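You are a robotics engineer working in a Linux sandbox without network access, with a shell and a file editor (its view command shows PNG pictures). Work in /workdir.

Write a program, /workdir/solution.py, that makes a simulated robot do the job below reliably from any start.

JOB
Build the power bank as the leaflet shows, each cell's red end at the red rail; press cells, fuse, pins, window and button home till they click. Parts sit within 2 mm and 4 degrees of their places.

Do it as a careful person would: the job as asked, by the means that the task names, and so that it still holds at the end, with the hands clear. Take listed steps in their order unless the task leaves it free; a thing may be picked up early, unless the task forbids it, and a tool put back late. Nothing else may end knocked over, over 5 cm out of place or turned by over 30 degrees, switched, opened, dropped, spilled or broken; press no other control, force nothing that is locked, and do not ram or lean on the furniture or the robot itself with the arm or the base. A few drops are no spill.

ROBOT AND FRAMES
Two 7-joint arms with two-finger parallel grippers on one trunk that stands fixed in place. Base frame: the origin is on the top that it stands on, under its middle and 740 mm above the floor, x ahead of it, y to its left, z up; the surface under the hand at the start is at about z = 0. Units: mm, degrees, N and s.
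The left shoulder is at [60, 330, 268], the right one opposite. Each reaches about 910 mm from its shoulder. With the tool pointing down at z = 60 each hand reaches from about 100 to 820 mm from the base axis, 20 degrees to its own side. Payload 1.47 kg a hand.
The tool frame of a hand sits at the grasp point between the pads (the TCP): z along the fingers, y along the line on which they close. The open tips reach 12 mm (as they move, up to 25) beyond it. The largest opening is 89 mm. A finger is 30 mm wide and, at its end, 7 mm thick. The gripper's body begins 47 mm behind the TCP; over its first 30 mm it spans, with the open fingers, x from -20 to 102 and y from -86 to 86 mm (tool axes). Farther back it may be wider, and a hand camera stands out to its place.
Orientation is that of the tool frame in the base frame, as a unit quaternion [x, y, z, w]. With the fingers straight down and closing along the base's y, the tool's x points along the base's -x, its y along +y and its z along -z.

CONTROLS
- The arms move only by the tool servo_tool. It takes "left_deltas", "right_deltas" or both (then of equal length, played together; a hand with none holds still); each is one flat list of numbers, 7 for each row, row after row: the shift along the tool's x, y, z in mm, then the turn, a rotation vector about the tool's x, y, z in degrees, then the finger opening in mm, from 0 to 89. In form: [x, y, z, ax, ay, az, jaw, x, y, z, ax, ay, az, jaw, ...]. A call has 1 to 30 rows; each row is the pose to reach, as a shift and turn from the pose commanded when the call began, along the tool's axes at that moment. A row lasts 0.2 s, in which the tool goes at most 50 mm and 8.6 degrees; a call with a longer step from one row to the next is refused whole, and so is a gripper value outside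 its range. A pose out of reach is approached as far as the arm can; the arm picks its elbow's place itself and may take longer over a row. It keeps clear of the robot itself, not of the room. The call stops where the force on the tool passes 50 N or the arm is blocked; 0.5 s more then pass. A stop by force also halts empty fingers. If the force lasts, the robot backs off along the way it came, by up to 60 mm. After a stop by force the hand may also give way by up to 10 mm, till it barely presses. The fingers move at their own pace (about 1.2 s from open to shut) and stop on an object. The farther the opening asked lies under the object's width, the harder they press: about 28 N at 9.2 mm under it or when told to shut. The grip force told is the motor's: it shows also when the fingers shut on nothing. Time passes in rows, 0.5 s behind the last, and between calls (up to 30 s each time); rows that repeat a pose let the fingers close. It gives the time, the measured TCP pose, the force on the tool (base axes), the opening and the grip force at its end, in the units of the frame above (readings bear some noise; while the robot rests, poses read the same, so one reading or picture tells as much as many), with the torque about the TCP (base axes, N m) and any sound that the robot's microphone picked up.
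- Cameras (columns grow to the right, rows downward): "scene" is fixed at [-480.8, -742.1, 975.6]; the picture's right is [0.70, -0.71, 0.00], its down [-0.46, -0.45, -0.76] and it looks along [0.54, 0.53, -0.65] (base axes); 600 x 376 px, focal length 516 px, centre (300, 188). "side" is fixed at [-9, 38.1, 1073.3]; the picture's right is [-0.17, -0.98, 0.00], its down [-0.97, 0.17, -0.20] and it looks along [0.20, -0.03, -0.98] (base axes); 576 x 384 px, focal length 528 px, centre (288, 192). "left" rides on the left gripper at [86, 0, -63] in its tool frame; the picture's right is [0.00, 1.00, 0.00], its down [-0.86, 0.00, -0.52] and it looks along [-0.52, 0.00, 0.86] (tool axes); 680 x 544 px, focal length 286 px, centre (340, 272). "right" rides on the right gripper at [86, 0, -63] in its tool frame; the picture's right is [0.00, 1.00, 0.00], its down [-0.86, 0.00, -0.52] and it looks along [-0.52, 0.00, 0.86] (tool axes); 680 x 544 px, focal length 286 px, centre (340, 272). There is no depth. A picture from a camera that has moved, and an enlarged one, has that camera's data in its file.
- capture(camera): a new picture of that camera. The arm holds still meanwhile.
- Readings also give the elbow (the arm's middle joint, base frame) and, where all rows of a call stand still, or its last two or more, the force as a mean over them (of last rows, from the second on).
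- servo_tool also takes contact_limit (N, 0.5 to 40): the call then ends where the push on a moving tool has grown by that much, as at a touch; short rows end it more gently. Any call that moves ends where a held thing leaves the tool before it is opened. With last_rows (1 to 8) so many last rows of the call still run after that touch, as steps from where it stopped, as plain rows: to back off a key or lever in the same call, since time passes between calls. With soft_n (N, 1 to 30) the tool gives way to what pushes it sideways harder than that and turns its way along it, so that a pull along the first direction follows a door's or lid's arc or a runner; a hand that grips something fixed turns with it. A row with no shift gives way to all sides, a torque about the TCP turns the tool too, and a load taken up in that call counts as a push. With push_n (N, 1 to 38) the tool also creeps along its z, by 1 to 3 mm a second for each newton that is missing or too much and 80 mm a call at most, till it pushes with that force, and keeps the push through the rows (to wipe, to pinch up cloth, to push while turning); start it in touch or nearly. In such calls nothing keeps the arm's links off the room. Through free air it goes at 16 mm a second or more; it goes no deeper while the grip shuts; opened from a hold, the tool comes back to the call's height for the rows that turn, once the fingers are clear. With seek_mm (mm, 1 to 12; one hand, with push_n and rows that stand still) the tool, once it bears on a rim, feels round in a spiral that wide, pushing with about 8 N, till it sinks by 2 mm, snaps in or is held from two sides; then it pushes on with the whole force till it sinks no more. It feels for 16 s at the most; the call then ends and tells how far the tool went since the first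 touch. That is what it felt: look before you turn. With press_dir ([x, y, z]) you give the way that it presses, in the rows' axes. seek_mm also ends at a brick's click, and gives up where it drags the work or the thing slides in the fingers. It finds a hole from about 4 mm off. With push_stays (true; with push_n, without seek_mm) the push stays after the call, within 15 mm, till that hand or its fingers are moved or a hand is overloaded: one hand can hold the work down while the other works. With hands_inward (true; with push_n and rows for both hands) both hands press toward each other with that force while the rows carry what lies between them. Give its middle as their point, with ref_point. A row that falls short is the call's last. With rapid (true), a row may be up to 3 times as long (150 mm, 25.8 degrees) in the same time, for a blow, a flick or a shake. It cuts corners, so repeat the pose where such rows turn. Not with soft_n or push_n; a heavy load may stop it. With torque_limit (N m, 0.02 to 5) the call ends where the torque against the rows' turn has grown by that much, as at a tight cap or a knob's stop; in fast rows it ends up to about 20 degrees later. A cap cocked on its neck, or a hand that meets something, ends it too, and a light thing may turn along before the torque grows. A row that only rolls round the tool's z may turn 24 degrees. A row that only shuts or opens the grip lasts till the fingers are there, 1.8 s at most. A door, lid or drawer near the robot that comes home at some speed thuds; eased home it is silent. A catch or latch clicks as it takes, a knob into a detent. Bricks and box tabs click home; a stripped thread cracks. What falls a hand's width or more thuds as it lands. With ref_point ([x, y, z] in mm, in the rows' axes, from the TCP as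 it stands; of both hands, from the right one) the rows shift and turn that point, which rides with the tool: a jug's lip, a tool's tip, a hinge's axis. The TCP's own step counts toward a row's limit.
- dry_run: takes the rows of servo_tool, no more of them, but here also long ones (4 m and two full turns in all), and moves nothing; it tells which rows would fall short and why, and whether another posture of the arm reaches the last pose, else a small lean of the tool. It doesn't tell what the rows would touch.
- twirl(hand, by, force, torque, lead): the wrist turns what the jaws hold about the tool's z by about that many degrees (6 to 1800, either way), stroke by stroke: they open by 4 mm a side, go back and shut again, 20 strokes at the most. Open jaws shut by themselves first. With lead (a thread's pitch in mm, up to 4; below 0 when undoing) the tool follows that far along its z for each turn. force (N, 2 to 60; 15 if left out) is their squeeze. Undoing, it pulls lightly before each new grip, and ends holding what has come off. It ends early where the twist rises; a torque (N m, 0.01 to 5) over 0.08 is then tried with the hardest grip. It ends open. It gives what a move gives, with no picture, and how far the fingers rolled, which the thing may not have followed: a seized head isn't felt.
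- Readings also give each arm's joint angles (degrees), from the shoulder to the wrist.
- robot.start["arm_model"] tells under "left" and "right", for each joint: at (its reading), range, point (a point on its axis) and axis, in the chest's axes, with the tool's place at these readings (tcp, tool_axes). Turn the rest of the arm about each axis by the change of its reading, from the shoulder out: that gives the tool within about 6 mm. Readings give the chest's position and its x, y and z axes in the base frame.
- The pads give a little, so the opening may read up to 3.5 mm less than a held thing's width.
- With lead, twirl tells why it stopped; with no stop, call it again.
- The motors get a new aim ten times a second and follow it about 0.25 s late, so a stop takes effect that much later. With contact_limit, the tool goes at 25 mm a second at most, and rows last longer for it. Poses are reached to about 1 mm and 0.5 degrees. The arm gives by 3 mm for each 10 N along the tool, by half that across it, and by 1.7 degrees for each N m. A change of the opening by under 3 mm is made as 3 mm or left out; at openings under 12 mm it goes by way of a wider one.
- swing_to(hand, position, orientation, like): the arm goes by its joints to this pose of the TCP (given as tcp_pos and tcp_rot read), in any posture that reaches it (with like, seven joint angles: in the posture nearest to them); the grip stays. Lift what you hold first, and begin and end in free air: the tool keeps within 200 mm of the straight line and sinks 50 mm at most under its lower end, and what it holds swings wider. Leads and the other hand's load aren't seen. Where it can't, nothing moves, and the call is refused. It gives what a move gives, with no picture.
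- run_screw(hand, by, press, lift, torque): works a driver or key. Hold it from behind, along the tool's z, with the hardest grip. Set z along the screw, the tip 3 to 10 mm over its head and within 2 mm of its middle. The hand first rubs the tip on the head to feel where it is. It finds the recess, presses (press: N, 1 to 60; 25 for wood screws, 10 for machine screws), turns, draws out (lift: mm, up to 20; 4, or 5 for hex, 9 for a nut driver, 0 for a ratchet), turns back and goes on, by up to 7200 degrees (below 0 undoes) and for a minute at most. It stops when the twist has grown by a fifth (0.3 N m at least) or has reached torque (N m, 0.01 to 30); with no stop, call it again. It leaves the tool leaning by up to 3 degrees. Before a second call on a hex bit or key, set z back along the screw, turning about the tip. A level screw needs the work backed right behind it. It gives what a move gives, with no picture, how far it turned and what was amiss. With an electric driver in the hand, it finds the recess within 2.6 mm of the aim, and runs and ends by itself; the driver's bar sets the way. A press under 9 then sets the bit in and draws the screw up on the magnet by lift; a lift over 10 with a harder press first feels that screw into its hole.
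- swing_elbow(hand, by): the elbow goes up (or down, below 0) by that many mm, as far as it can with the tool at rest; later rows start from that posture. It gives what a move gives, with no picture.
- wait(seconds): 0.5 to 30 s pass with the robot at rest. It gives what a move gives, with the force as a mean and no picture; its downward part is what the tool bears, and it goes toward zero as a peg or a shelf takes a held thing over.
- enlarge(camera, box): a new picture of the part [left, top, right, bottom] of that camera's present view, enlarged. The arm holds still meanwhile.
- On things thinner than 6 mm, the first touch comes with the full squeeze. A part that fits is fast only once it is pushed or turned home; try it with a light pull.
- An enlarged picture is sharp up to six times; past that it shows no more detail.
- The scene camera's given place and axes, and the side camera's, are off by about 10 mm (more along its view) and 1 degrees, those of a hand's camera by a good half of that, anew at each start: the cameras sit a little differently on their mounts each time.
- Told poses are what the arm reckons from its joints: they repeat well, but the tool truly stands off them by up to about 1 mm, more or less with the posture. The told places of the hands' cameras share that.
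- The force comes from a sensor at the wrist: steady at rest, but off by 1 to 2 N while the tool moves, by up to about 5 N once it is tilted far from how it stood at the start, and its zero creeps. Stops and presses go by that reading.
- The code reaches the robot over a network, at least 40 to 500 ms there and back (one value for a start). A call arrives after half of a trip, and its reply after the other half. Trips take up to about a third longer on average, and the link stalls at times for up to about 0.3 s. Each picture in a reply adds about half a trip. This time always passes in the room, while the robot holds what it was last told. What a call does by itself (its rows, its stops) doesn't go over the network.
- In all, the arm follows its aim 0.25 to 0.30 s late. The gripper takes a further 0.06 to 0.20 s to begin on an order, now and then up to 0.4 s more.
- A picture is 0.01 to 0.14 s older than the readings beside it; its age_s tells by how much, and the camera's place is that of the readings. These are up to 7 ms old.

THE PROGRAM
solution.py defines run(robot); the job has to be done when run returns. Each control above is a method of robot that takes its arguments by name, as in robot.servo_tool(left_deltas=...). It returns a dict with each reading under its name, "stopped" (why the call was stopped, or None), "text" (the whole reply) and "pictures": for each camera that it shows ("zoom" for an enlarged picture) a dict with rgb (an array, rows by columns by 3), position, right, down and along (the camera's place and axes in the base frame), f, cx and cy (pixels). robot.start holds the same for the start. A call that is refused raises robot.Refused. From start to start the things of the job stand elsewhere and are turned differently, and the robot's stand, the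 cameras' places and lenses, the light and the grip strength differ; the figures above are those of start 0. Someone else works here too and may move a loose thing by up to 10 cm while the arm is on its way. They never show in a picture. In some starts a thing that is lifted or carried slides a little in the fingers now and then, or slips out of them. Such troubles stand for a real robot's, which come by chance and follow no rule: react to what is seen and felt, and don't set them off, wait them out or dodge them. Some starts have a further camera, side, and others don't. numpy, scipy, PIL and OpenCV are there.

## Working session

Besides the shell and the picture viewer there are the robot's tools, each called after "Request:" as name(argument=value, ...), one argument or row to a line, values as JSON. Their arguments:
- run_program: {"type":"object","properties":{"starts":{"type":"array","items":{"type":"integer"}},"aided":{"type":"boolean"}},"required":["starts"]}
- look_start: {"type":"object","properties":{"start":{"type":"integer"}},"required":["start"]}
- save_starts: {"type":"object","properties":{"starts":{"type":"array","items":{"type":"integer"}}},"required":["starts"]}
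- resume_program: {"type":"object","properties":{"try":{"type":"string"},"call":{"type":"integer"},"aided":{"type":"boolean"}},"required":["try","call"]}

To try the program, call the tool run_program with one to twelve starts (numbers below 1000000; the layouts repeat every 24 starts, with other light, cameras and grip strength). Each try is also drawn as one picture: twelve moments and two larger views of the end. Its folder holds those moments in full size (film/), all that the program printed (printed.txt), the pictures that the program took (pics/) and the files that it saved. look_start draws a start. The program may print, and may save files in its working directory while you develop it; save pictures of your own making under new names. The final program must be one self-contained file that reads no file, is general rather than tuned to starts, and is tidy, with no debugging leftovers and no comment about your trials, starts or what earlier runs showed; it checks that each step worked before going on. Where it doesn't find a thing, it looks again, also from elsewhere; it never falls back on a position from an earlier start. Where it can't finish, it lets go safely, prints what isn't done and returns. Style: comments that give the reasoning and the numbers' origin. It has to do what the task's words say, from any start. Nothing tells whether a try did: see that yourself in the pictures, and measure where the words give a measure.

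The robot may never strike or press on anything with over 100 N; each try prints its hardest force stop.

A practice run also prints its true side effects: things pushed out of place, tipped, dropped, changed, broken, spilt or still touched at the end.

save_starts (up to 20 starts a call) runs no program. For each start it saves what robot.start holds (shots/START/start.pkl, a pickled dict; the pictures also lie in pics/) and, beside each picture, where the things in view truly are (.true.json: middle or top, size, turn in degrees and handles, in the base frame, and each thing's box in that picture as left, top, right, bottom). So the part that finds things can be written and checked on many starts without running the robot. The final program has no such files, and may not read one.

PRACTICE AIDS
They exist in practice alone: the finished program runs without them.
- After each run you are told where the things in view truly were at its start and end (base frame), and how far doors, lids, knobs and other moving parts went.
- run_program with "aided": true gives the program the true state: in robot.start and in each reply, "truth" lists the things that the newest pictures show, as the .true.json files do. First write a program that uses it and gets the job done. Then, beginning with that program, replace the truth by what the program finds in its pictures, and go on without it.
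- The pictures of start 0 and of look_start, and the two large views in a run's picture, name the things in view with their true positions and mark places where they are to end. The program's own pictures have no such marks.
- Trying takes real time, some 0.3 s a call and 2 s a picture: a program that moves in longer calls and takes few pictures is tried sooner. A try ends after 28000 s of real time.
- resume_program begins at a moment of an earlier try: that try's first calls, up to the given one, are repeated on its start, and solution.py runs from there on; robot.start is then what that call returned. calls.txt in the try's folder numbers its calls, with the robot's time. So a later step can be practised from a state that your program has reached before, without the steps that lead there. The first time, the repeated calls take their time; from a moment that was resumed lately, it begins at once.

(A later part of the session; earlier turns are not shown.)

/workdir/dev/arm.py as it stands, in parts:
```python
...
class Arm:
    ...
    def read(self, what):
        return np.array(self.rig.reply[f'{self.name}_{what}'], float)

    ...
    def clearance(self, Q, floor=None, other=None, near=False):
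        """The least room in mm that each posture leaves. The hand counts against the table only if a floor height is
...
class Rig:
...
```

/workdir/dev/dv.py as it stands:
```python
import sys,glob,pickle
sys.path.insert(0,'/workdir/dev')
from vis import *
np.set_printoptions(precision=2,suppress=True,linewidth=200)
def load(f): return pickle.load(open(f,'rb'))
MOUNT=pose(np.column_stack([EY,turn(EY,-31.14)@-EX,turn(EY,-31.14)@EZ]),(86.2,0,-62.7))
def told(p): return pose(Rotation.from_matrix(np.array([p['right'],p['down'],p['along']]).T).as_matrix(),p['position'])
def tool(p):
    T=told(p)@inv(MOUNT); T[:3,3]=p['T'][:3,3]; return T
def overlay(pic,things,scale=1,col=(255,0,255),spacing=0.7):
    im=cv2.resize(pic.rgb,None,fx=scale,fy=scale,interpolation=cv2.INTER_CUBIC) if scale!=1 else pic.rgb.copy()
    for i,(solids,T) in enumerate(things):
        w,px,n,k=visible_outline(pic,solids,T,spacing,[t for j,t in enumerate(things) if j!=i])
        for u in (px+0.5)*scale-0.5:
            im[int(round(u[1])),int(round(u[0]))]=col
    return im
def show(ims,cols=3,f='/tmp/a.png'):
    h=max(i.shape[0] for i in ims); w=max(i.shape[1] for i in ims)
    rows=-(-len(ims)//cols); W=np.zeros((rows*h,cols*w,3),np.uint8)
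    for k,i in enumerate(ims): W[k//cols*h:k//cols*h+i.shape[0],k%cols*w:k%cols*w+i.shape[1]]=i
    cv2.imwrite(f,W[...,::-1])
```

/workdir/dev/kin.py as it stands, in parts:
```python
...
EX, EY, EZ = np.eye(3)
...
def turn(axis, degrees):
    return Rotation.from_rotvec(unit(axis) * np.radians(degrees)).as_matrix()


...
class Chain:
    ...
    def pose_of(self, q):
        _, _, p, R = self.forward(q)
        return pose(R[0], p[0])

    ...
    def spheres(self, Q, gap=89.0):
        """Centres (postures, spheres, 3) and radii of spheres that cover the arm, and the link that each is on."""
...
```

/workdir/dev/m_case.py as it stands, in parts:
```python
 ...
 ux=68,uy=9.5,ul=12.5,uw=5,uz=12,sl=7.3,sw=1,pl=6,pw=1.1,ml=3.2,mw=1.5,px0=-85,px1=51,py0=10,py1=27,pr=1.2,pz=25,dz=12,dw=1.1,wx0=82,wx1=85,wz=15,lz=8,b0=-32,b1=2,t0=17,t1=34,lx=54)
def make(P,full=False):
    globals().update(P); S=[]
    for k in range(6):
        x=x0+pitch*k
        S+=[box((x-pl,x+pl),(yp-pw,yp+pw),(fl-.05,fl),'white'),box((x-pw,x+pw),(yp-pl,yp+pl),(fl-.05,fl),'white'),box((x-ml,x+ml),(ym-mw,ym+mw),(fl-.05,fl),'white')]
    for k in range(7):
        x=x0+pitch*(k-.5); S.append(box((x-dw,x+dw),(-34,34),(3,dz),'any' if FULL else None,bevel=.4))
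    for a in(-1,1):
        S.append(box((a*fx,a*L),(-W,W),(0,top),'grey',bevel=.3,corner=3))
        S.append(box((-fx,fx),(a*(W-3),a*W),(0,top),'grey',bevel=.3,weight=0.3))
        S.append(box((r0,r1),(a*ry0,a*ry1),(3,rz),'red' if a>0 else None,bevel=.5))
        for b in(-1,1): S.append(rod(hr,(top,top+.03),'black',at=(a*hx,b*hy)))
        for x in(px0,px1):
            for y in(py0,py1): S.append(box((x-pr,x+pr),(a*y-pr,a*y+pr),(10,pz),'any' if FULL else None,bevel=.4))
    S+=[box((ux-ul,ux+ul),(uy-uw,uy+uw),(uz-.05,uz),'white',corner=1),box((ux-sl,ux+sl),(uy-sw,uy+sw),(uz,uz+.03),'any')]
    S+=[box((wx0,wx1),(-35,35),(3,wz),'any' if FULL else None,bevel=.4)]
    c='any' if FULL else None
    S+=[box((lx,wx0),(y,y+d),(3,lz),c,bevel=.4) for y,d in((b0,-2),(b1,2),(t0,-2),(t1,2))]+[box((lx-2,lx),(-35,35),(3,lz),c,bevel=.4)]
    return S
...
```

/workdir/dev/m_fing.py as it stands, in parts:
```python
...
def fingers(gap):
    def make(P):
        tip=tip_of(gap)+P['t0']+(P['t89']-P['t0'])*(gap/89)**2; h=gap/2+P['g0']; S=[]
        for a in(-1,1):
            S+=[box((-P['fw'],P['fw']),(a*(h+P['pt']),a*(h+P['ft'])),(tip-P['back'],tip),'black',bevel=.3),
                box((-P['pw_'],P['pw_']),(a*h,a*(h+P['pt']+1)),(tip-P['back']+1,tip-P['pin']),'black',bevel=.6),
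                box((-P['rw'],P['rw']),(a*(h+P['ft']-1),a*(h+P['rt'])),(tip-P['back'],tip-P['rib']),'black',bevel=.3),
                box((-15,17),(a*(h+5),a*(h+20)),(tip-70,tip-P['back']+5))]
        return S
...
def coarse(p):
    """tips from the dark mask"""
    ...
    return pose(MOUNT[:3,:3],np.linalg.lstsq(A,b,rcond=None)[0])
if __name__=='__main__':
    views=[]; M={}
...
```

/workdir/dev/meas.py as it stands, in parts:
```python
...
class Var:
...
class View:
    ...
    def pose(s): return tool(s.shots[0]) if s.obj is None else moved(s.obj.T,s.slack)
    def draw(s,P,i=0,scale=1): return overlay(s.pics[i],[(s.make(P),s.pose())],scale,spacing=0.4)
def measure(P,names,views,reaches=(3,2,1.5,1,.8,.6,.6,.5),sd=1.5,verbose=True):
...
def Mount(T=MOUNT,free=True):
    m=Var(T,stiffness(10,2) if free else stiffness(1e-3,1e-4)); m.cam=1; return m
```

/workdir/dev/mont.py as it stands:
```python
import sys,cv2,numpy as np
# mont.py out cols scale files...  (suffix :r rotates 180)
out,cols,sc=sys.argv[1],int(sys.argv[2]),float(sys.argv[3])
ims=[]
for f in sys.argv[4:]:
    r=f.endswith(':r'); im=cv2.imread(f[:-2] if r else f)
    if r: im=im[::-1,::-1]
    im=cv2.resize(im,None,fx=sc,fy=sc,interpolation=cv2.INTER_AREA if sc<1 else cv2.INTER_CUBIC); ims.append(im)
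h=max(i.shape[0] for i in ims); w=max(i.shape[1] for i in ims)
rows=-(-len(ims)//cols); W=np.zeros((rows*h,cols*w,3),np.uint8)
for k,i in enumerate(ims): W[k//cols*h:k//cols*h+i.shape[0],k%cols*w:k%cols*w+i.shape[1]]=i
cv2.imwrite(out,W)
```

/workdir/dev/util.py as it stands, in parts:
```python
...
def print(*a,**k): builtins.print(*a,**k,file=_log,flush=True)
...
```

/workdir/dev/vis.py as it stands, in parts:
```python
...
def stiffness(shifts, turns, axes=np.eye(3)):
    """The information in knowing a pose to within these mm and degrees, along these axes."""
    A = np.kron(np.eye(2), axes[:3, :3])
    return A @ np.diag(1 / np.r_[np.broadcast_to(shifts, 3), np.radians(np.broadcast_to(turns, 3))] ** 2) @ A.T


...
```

View /tmp/a.png

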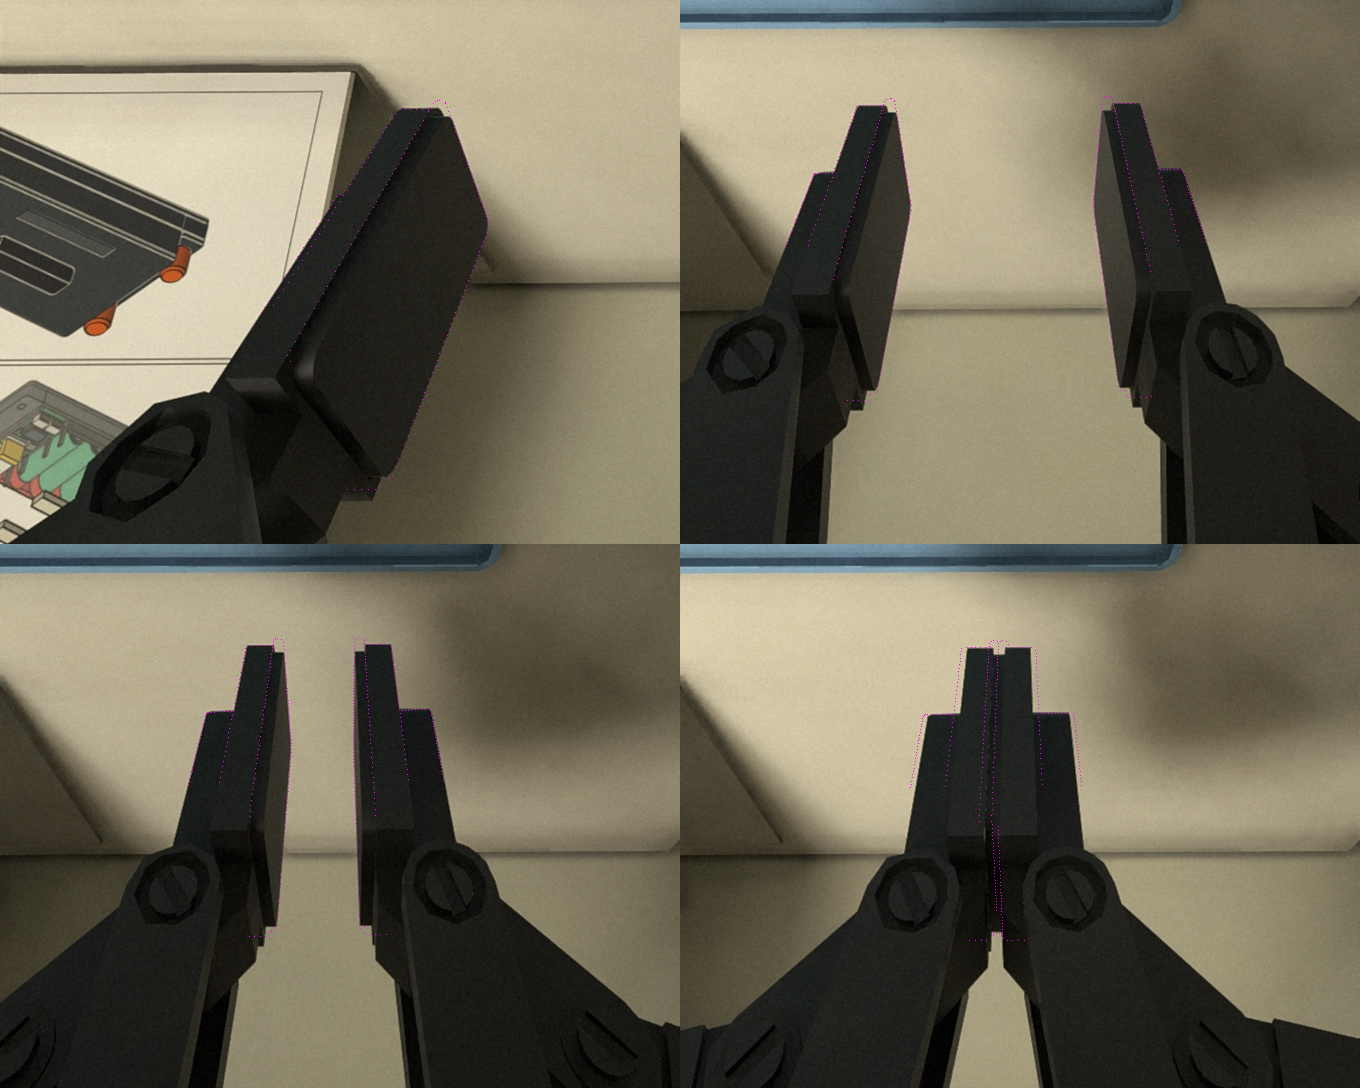

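```bash
cd /workdir/dev; python3 - <<'EOF'
import re
s=open('m_case.py').read()
s=s[:s.index("if __name__")].replace("globals().update(P); S=[]","globals().update({k:P[k] for k in CK}); S=[]").replace("def make(P,full=False):","CK=list(P)\ndef make(P):")
s=s.replace("fw","fw")
open('m_case.py','w').write(s)
EOF
cat > m_joint.py <<'EOF'
from meas import *
import m_case,m_fing,json
from m_fing import fingers,coarse
P={**m_case.P,**m_fing.F,'fw':16,'pw_':15,'pin':1.5,'rib':10,'rw':7.5,'rt':13.5}
fv=[];cv=[]; M={};C={}
for s in (0,2,3):
    L=lambda n,h='left': load(f'/workdir/runs/007_start{s}/{h}_{n}.pkl')
    M[s]=Mount(coarse(L('f89')))
    for ns in (('f89','f89a','f89b'),('f40a',),('f14a',)):
        fv.append(View(fingers(L(ns[0])['gap']),None,M[s],[L(n) for n in ns]))
    t=[t for f in glob.glob(f'/workdir/shots/{s}/pics/*.true.json') for t in json.load(open(f))['things'] if t['name']=='power bank case'][0]
    C[s]=Var(pose(turn(EZ,t['yaw']),(*t['centre'][:2],0)),stiffness((2,2,1),(.01,.01,2)))
    for f in sorted(glob.glob(f'/workdir/runs/007_start{s}/left_case?.pkl')): cv.append(View(m_case.make,C[s],M[s],[load(f)]))
measure(P,[],fv,reaches=(3,2,1.5,1,.6))
measure(P,[],fv+cv,reaches=(2,2,1.5))
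K='x0 pitch yp ym fl hx hy hr top r0 r1 ry0 ry1 rz ux uy ul uw uz sl sw pl pw ml mw fw pt ft rib rt g0 t89 t0'.split()
P=measure(P,K,fv+cv,reaches=(1.5,1.5,1.5,1,.8,.6,.5,.5))
pickle.dump((P,{s:m.T for s,m in M.items()}),open('joint1.pkl','wb'))
show([fv[3].draw(P,1),fv[4].draw(P)]+[cv[k].draw(P) for k in (8,10)],2)
EOF
time python3 m_joint.py
```

```text
{}
 mount [-4.53 -1.73 -6.4 ] [ 1.91 -0.17  0.7 ]
 mount [ 1.1   4.12 -0.69] [ 1.33 -0.    0.41]
 mount [-5.76 -1.24  0.15] [1.18 0.23 0.57]
{}
 mount [-4.17 -2.04 -6.2 ] [ 1.63 -0.04  0.6 ]
 mount [2.08 3.51 0.81] [0.5  0.27 0.35]
 mount [-5.15 -1.11  1.51] [0.51 0.14 0.5 ]
 T [176.25 -69.48  -1.3 ] [54.01 -0.    0.  ] slack [0.78 0.83 0.91]
 T [213.35 -70.34  -1.32] [-90.04   0.01   0.01] slack [0.67 0.88 1.09]
 T [191.64 -67.23  -1.97] [-104.71    0.02    0.01] slack [0.09 0.14 0.22]
{'x0': -72.09, 'pitch': 22.21, 'yp': 21.86, 'ym': -18.51, 'fl': 3.16, 'hx': 96.48, 'hy': 27.98, 'hr': 2.8, 'top': 11.97, 'r0': -84.53, 'r1': 51.44, 'ry0': 33.25, 'ry1': 37.66, 'rz': 18.16, 'ux': 68.01, 'uy': 7.99, 'ul': 13.09, 'uw': 5.33, 'uz': 10.88, 'sl': 7.5, 'sw': 0.91, 'pl': 5.94, 'pw': 1.35, 'ml': 3.29, 'mw': 1.56, 'fw': 17.1, 'pt': 2.14, 'ft': 6.74, 'rib': 10.88, 'rt': 14.34, 'g0': -0.02, 't89': 0.08, 't0': -0.04}
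 mount [-3.4  -1.86 -6.16] [ 1.26 -0.08  0.76]
 mount [2.65 3.76 0.63] [0.34 0.17 0.38]
 mount [-4.85 -0.99  1.39] [0.41 0.11 0.58]
 T [175.75 -69.07   0.73] [53.78 -0.    0.  ] slack [0.67 1.05 0.33]
 T [213.53 -70.04   0.41] [-89.96   0.     0.  ] slack [0.75 0.8  0.21]
 T [191.91 -67.04   0.39] [-104.68    0.     -0.  ] slack [0.16 0.17 0.11]
real	0m15.346s
user	0m16.536s
sys	0m0.460s
```

View /tmp/a.png

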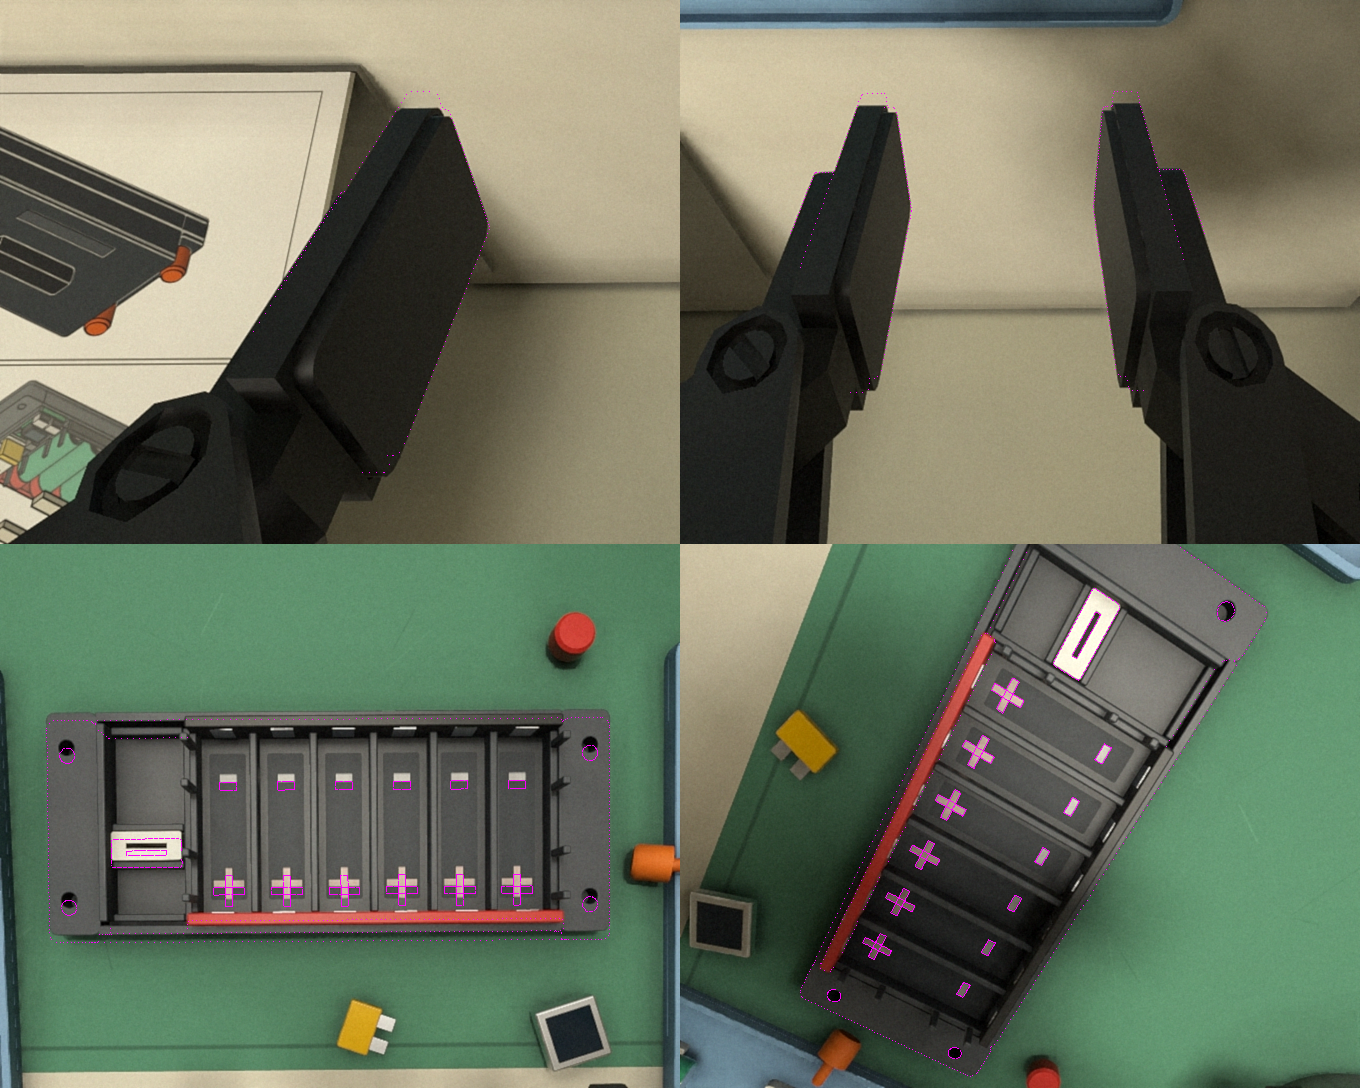

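```bash
cd /workdir/dev; cat > fake.py <<'EOF'
import pickle,numpy as np
from arm import *
np.set_printoptions(precision=1,suppress=True,linewidth=200)
class Fake:
    def __init__(s,n=0): s.start=pickle.load(open(f'/workdir/shots/{n}/start.pkl','rb'))
EOF
cat > park.py <<'EOF'
from fake import *
rig=Rig(Fake()); rng=np.random.default_rng(0)
for a,q0 in((rig.left,(10,-20,10,130,0,70,0)),(rig.right,(50,-20,-30,130,0,70,0))):
    Q=rng.uniform((-90,-100,-60,20,-30,-60,-1),(150,30,60,175,30,150,1),(40000,7))
    room=np.concatenate([a.clearance(q,60,other=False) for q in np.split(Q,20)]); Q,room=Q[room>25],room[room>25]
    C,r,l=a.chain.spheres(Q); lo,hi=np.array([120,-400,0]),np.array([450,430,560])
    d=(np.linalg.norm(np.maximum(np.maximum(lo-C,C-hi),0),axis=2)-r)[:,l>=2].min(1)
    cost=np.abs(Q-q0)[:,:6].sum(1)/3-np.minimum(d,90)*1.5-np.minimum(room,45)+np.maximum(C[...,2].max(1)-800,0)+np.maximum(-250-C[...,0].min(1),0)
    for i in np.argsort(cost)[:5]: print(a.name,Q[i].round(),'room',room[i].round(),'away',d[i].round(),'tcp',a.chain.pose_of(Q[i])[:3,3],C[i].min(0),C[i].max(0))
for s in range(0,24,3): st=Fake(s).start; print(np.array(st['left_joint angles']),np.array(st['right_joint angles']),st['chest position'])
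EOF
python3 park.py; python3 mont.py /tmp/a.png 3 0.9 ../shots/{1,3,6,8,10,13}/pics/000_scene.png
```

```text
left [ -3. -49.  43.  91. -11.  62.  -0.] room 67.0 away 108.0 tcp [230.3 -29.4 722.5] [-160.9  -79.4   26.8] [250.6 352.5 800.1]
left [ -8. -89.  22. 122.  -6.  51.   1.] room 67.0 away 109.0 tcp [152.2 170.5 726.9] [-253.2  102.3   26.8] [169.7 351.4 796.8]
left [ 12. -43.  46. 104. -11.  19.  -1.] room 66.0 away 108.0 tcp [ 149.3 -162.6  734.6] [-136.1 -195.    26.8] [180.8 381.2 798.6]
left [-14. -77.  27. 114.  19.  53.  -0.] room 67.0 away 99.0 tcp [220.9  75.1 704.3] [-222.3   17.2   26.8] [235.4 329.9 794.8]
left [ -4. -77.   8. 132.  -2.  42.  -1.] room 53.0 away 78.0 tcp [282.5 286.2 685.8] [-224.2  216.7   26.8] [293.  393.7 777.6]
right [  4. -50. -47. 132.  -6.  71.   0.] room 68.0 away 112.0 tcp [ 313.4 -572.4  336.6] [-175.8 -644.9   26.8] [ 350.5 -230.3  572. ]
right [ 29. -70. -35. 108.   7.  63.   1.] room 68.0 away 141.0 tcp [ 296.2 -513.   690.8] [-180.8 -651.9   26.8] [ 317.8 -242.8  766.9]
right [ 17. -31. -56. 115.  10.  59.   0.] room 68.0 away 88.0 tcp [ 433.2 -629.6  412.6] [ -93.9 -703.6   26.8] [ 461.7 -234.4  618.2]
right [  3. -36. -52. 125. -10.  91.   0.] room 68.0 away 90.0 tcp [ 240.  -581.   290.3] [-137.4 -679.2   26.8] [ 303.5 -230.2  572.9]
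right [ 11. -34. -54. 100.   2.  83.  -1.] room 68.0 away 91.0 tcp [ 326.1 -657.5  471. ] [-115.8 -728.2   26.8] [ 356.  -231.9  699.6]
[  26.5  -26.9    2.3  125.1    1.3   81.7 -151.6] [  81.1  -29.1  -52.5  131.2  -24.3   69.2 -138.5] [0.2, -0.1, 268.0]
[  19.7  -26.5   -4.2  128.1   -1.9   78.4 -163.7] [  27.6   -2.4    4.1  112.8    0.2   69.6 -148.4] [-0.2, 0.0, 267.9]
[  27.5  -22.7   -8.5  128.8   -3.4   73.7 -159.4] [  48.2  -16.1  -10.2  115.9   -2.8   79.9 -141. ] [-0.1, 0.2, 268.2]
[  39.9  -21.5   -5.7  120.5   -2.1   81.  -145. ] [  85.9  -24.7  -52.2  120.1  -19.9   76.4 -138.6] [-0.1, 0.1, 268.1]
[  41.    -8.5  -12.9  120.7   -2.    67.6 -151. ] [  83.4  -19.6  -52.2  123.9  -16.6   69.3 -141. ] [-0.1, -0.0, 268.0]
[  36.9  -23.3   -4.2  120.4   -1.7   82.9 -146.7] [  63.4  -24.3  -25.   124.1  -10.2   78.4 -137.5] [0.1, 0.0, 267.9]
[  50.1  -11.8  -36.3  125.    -7.5   64.7 -162.4] [  82.9  -23.2  -52.9  127.6  -19.8   68.  -140. ] [-0.1, -0.0, 268.2]
[  44.1  -17.9   -7.5  116.2   -2.3   81.6 -142.7] [  76.5  -38.9  -43.3  122.9  -25.5   87.8 -138.7] [-0.1, -0.1, 267.9]
```

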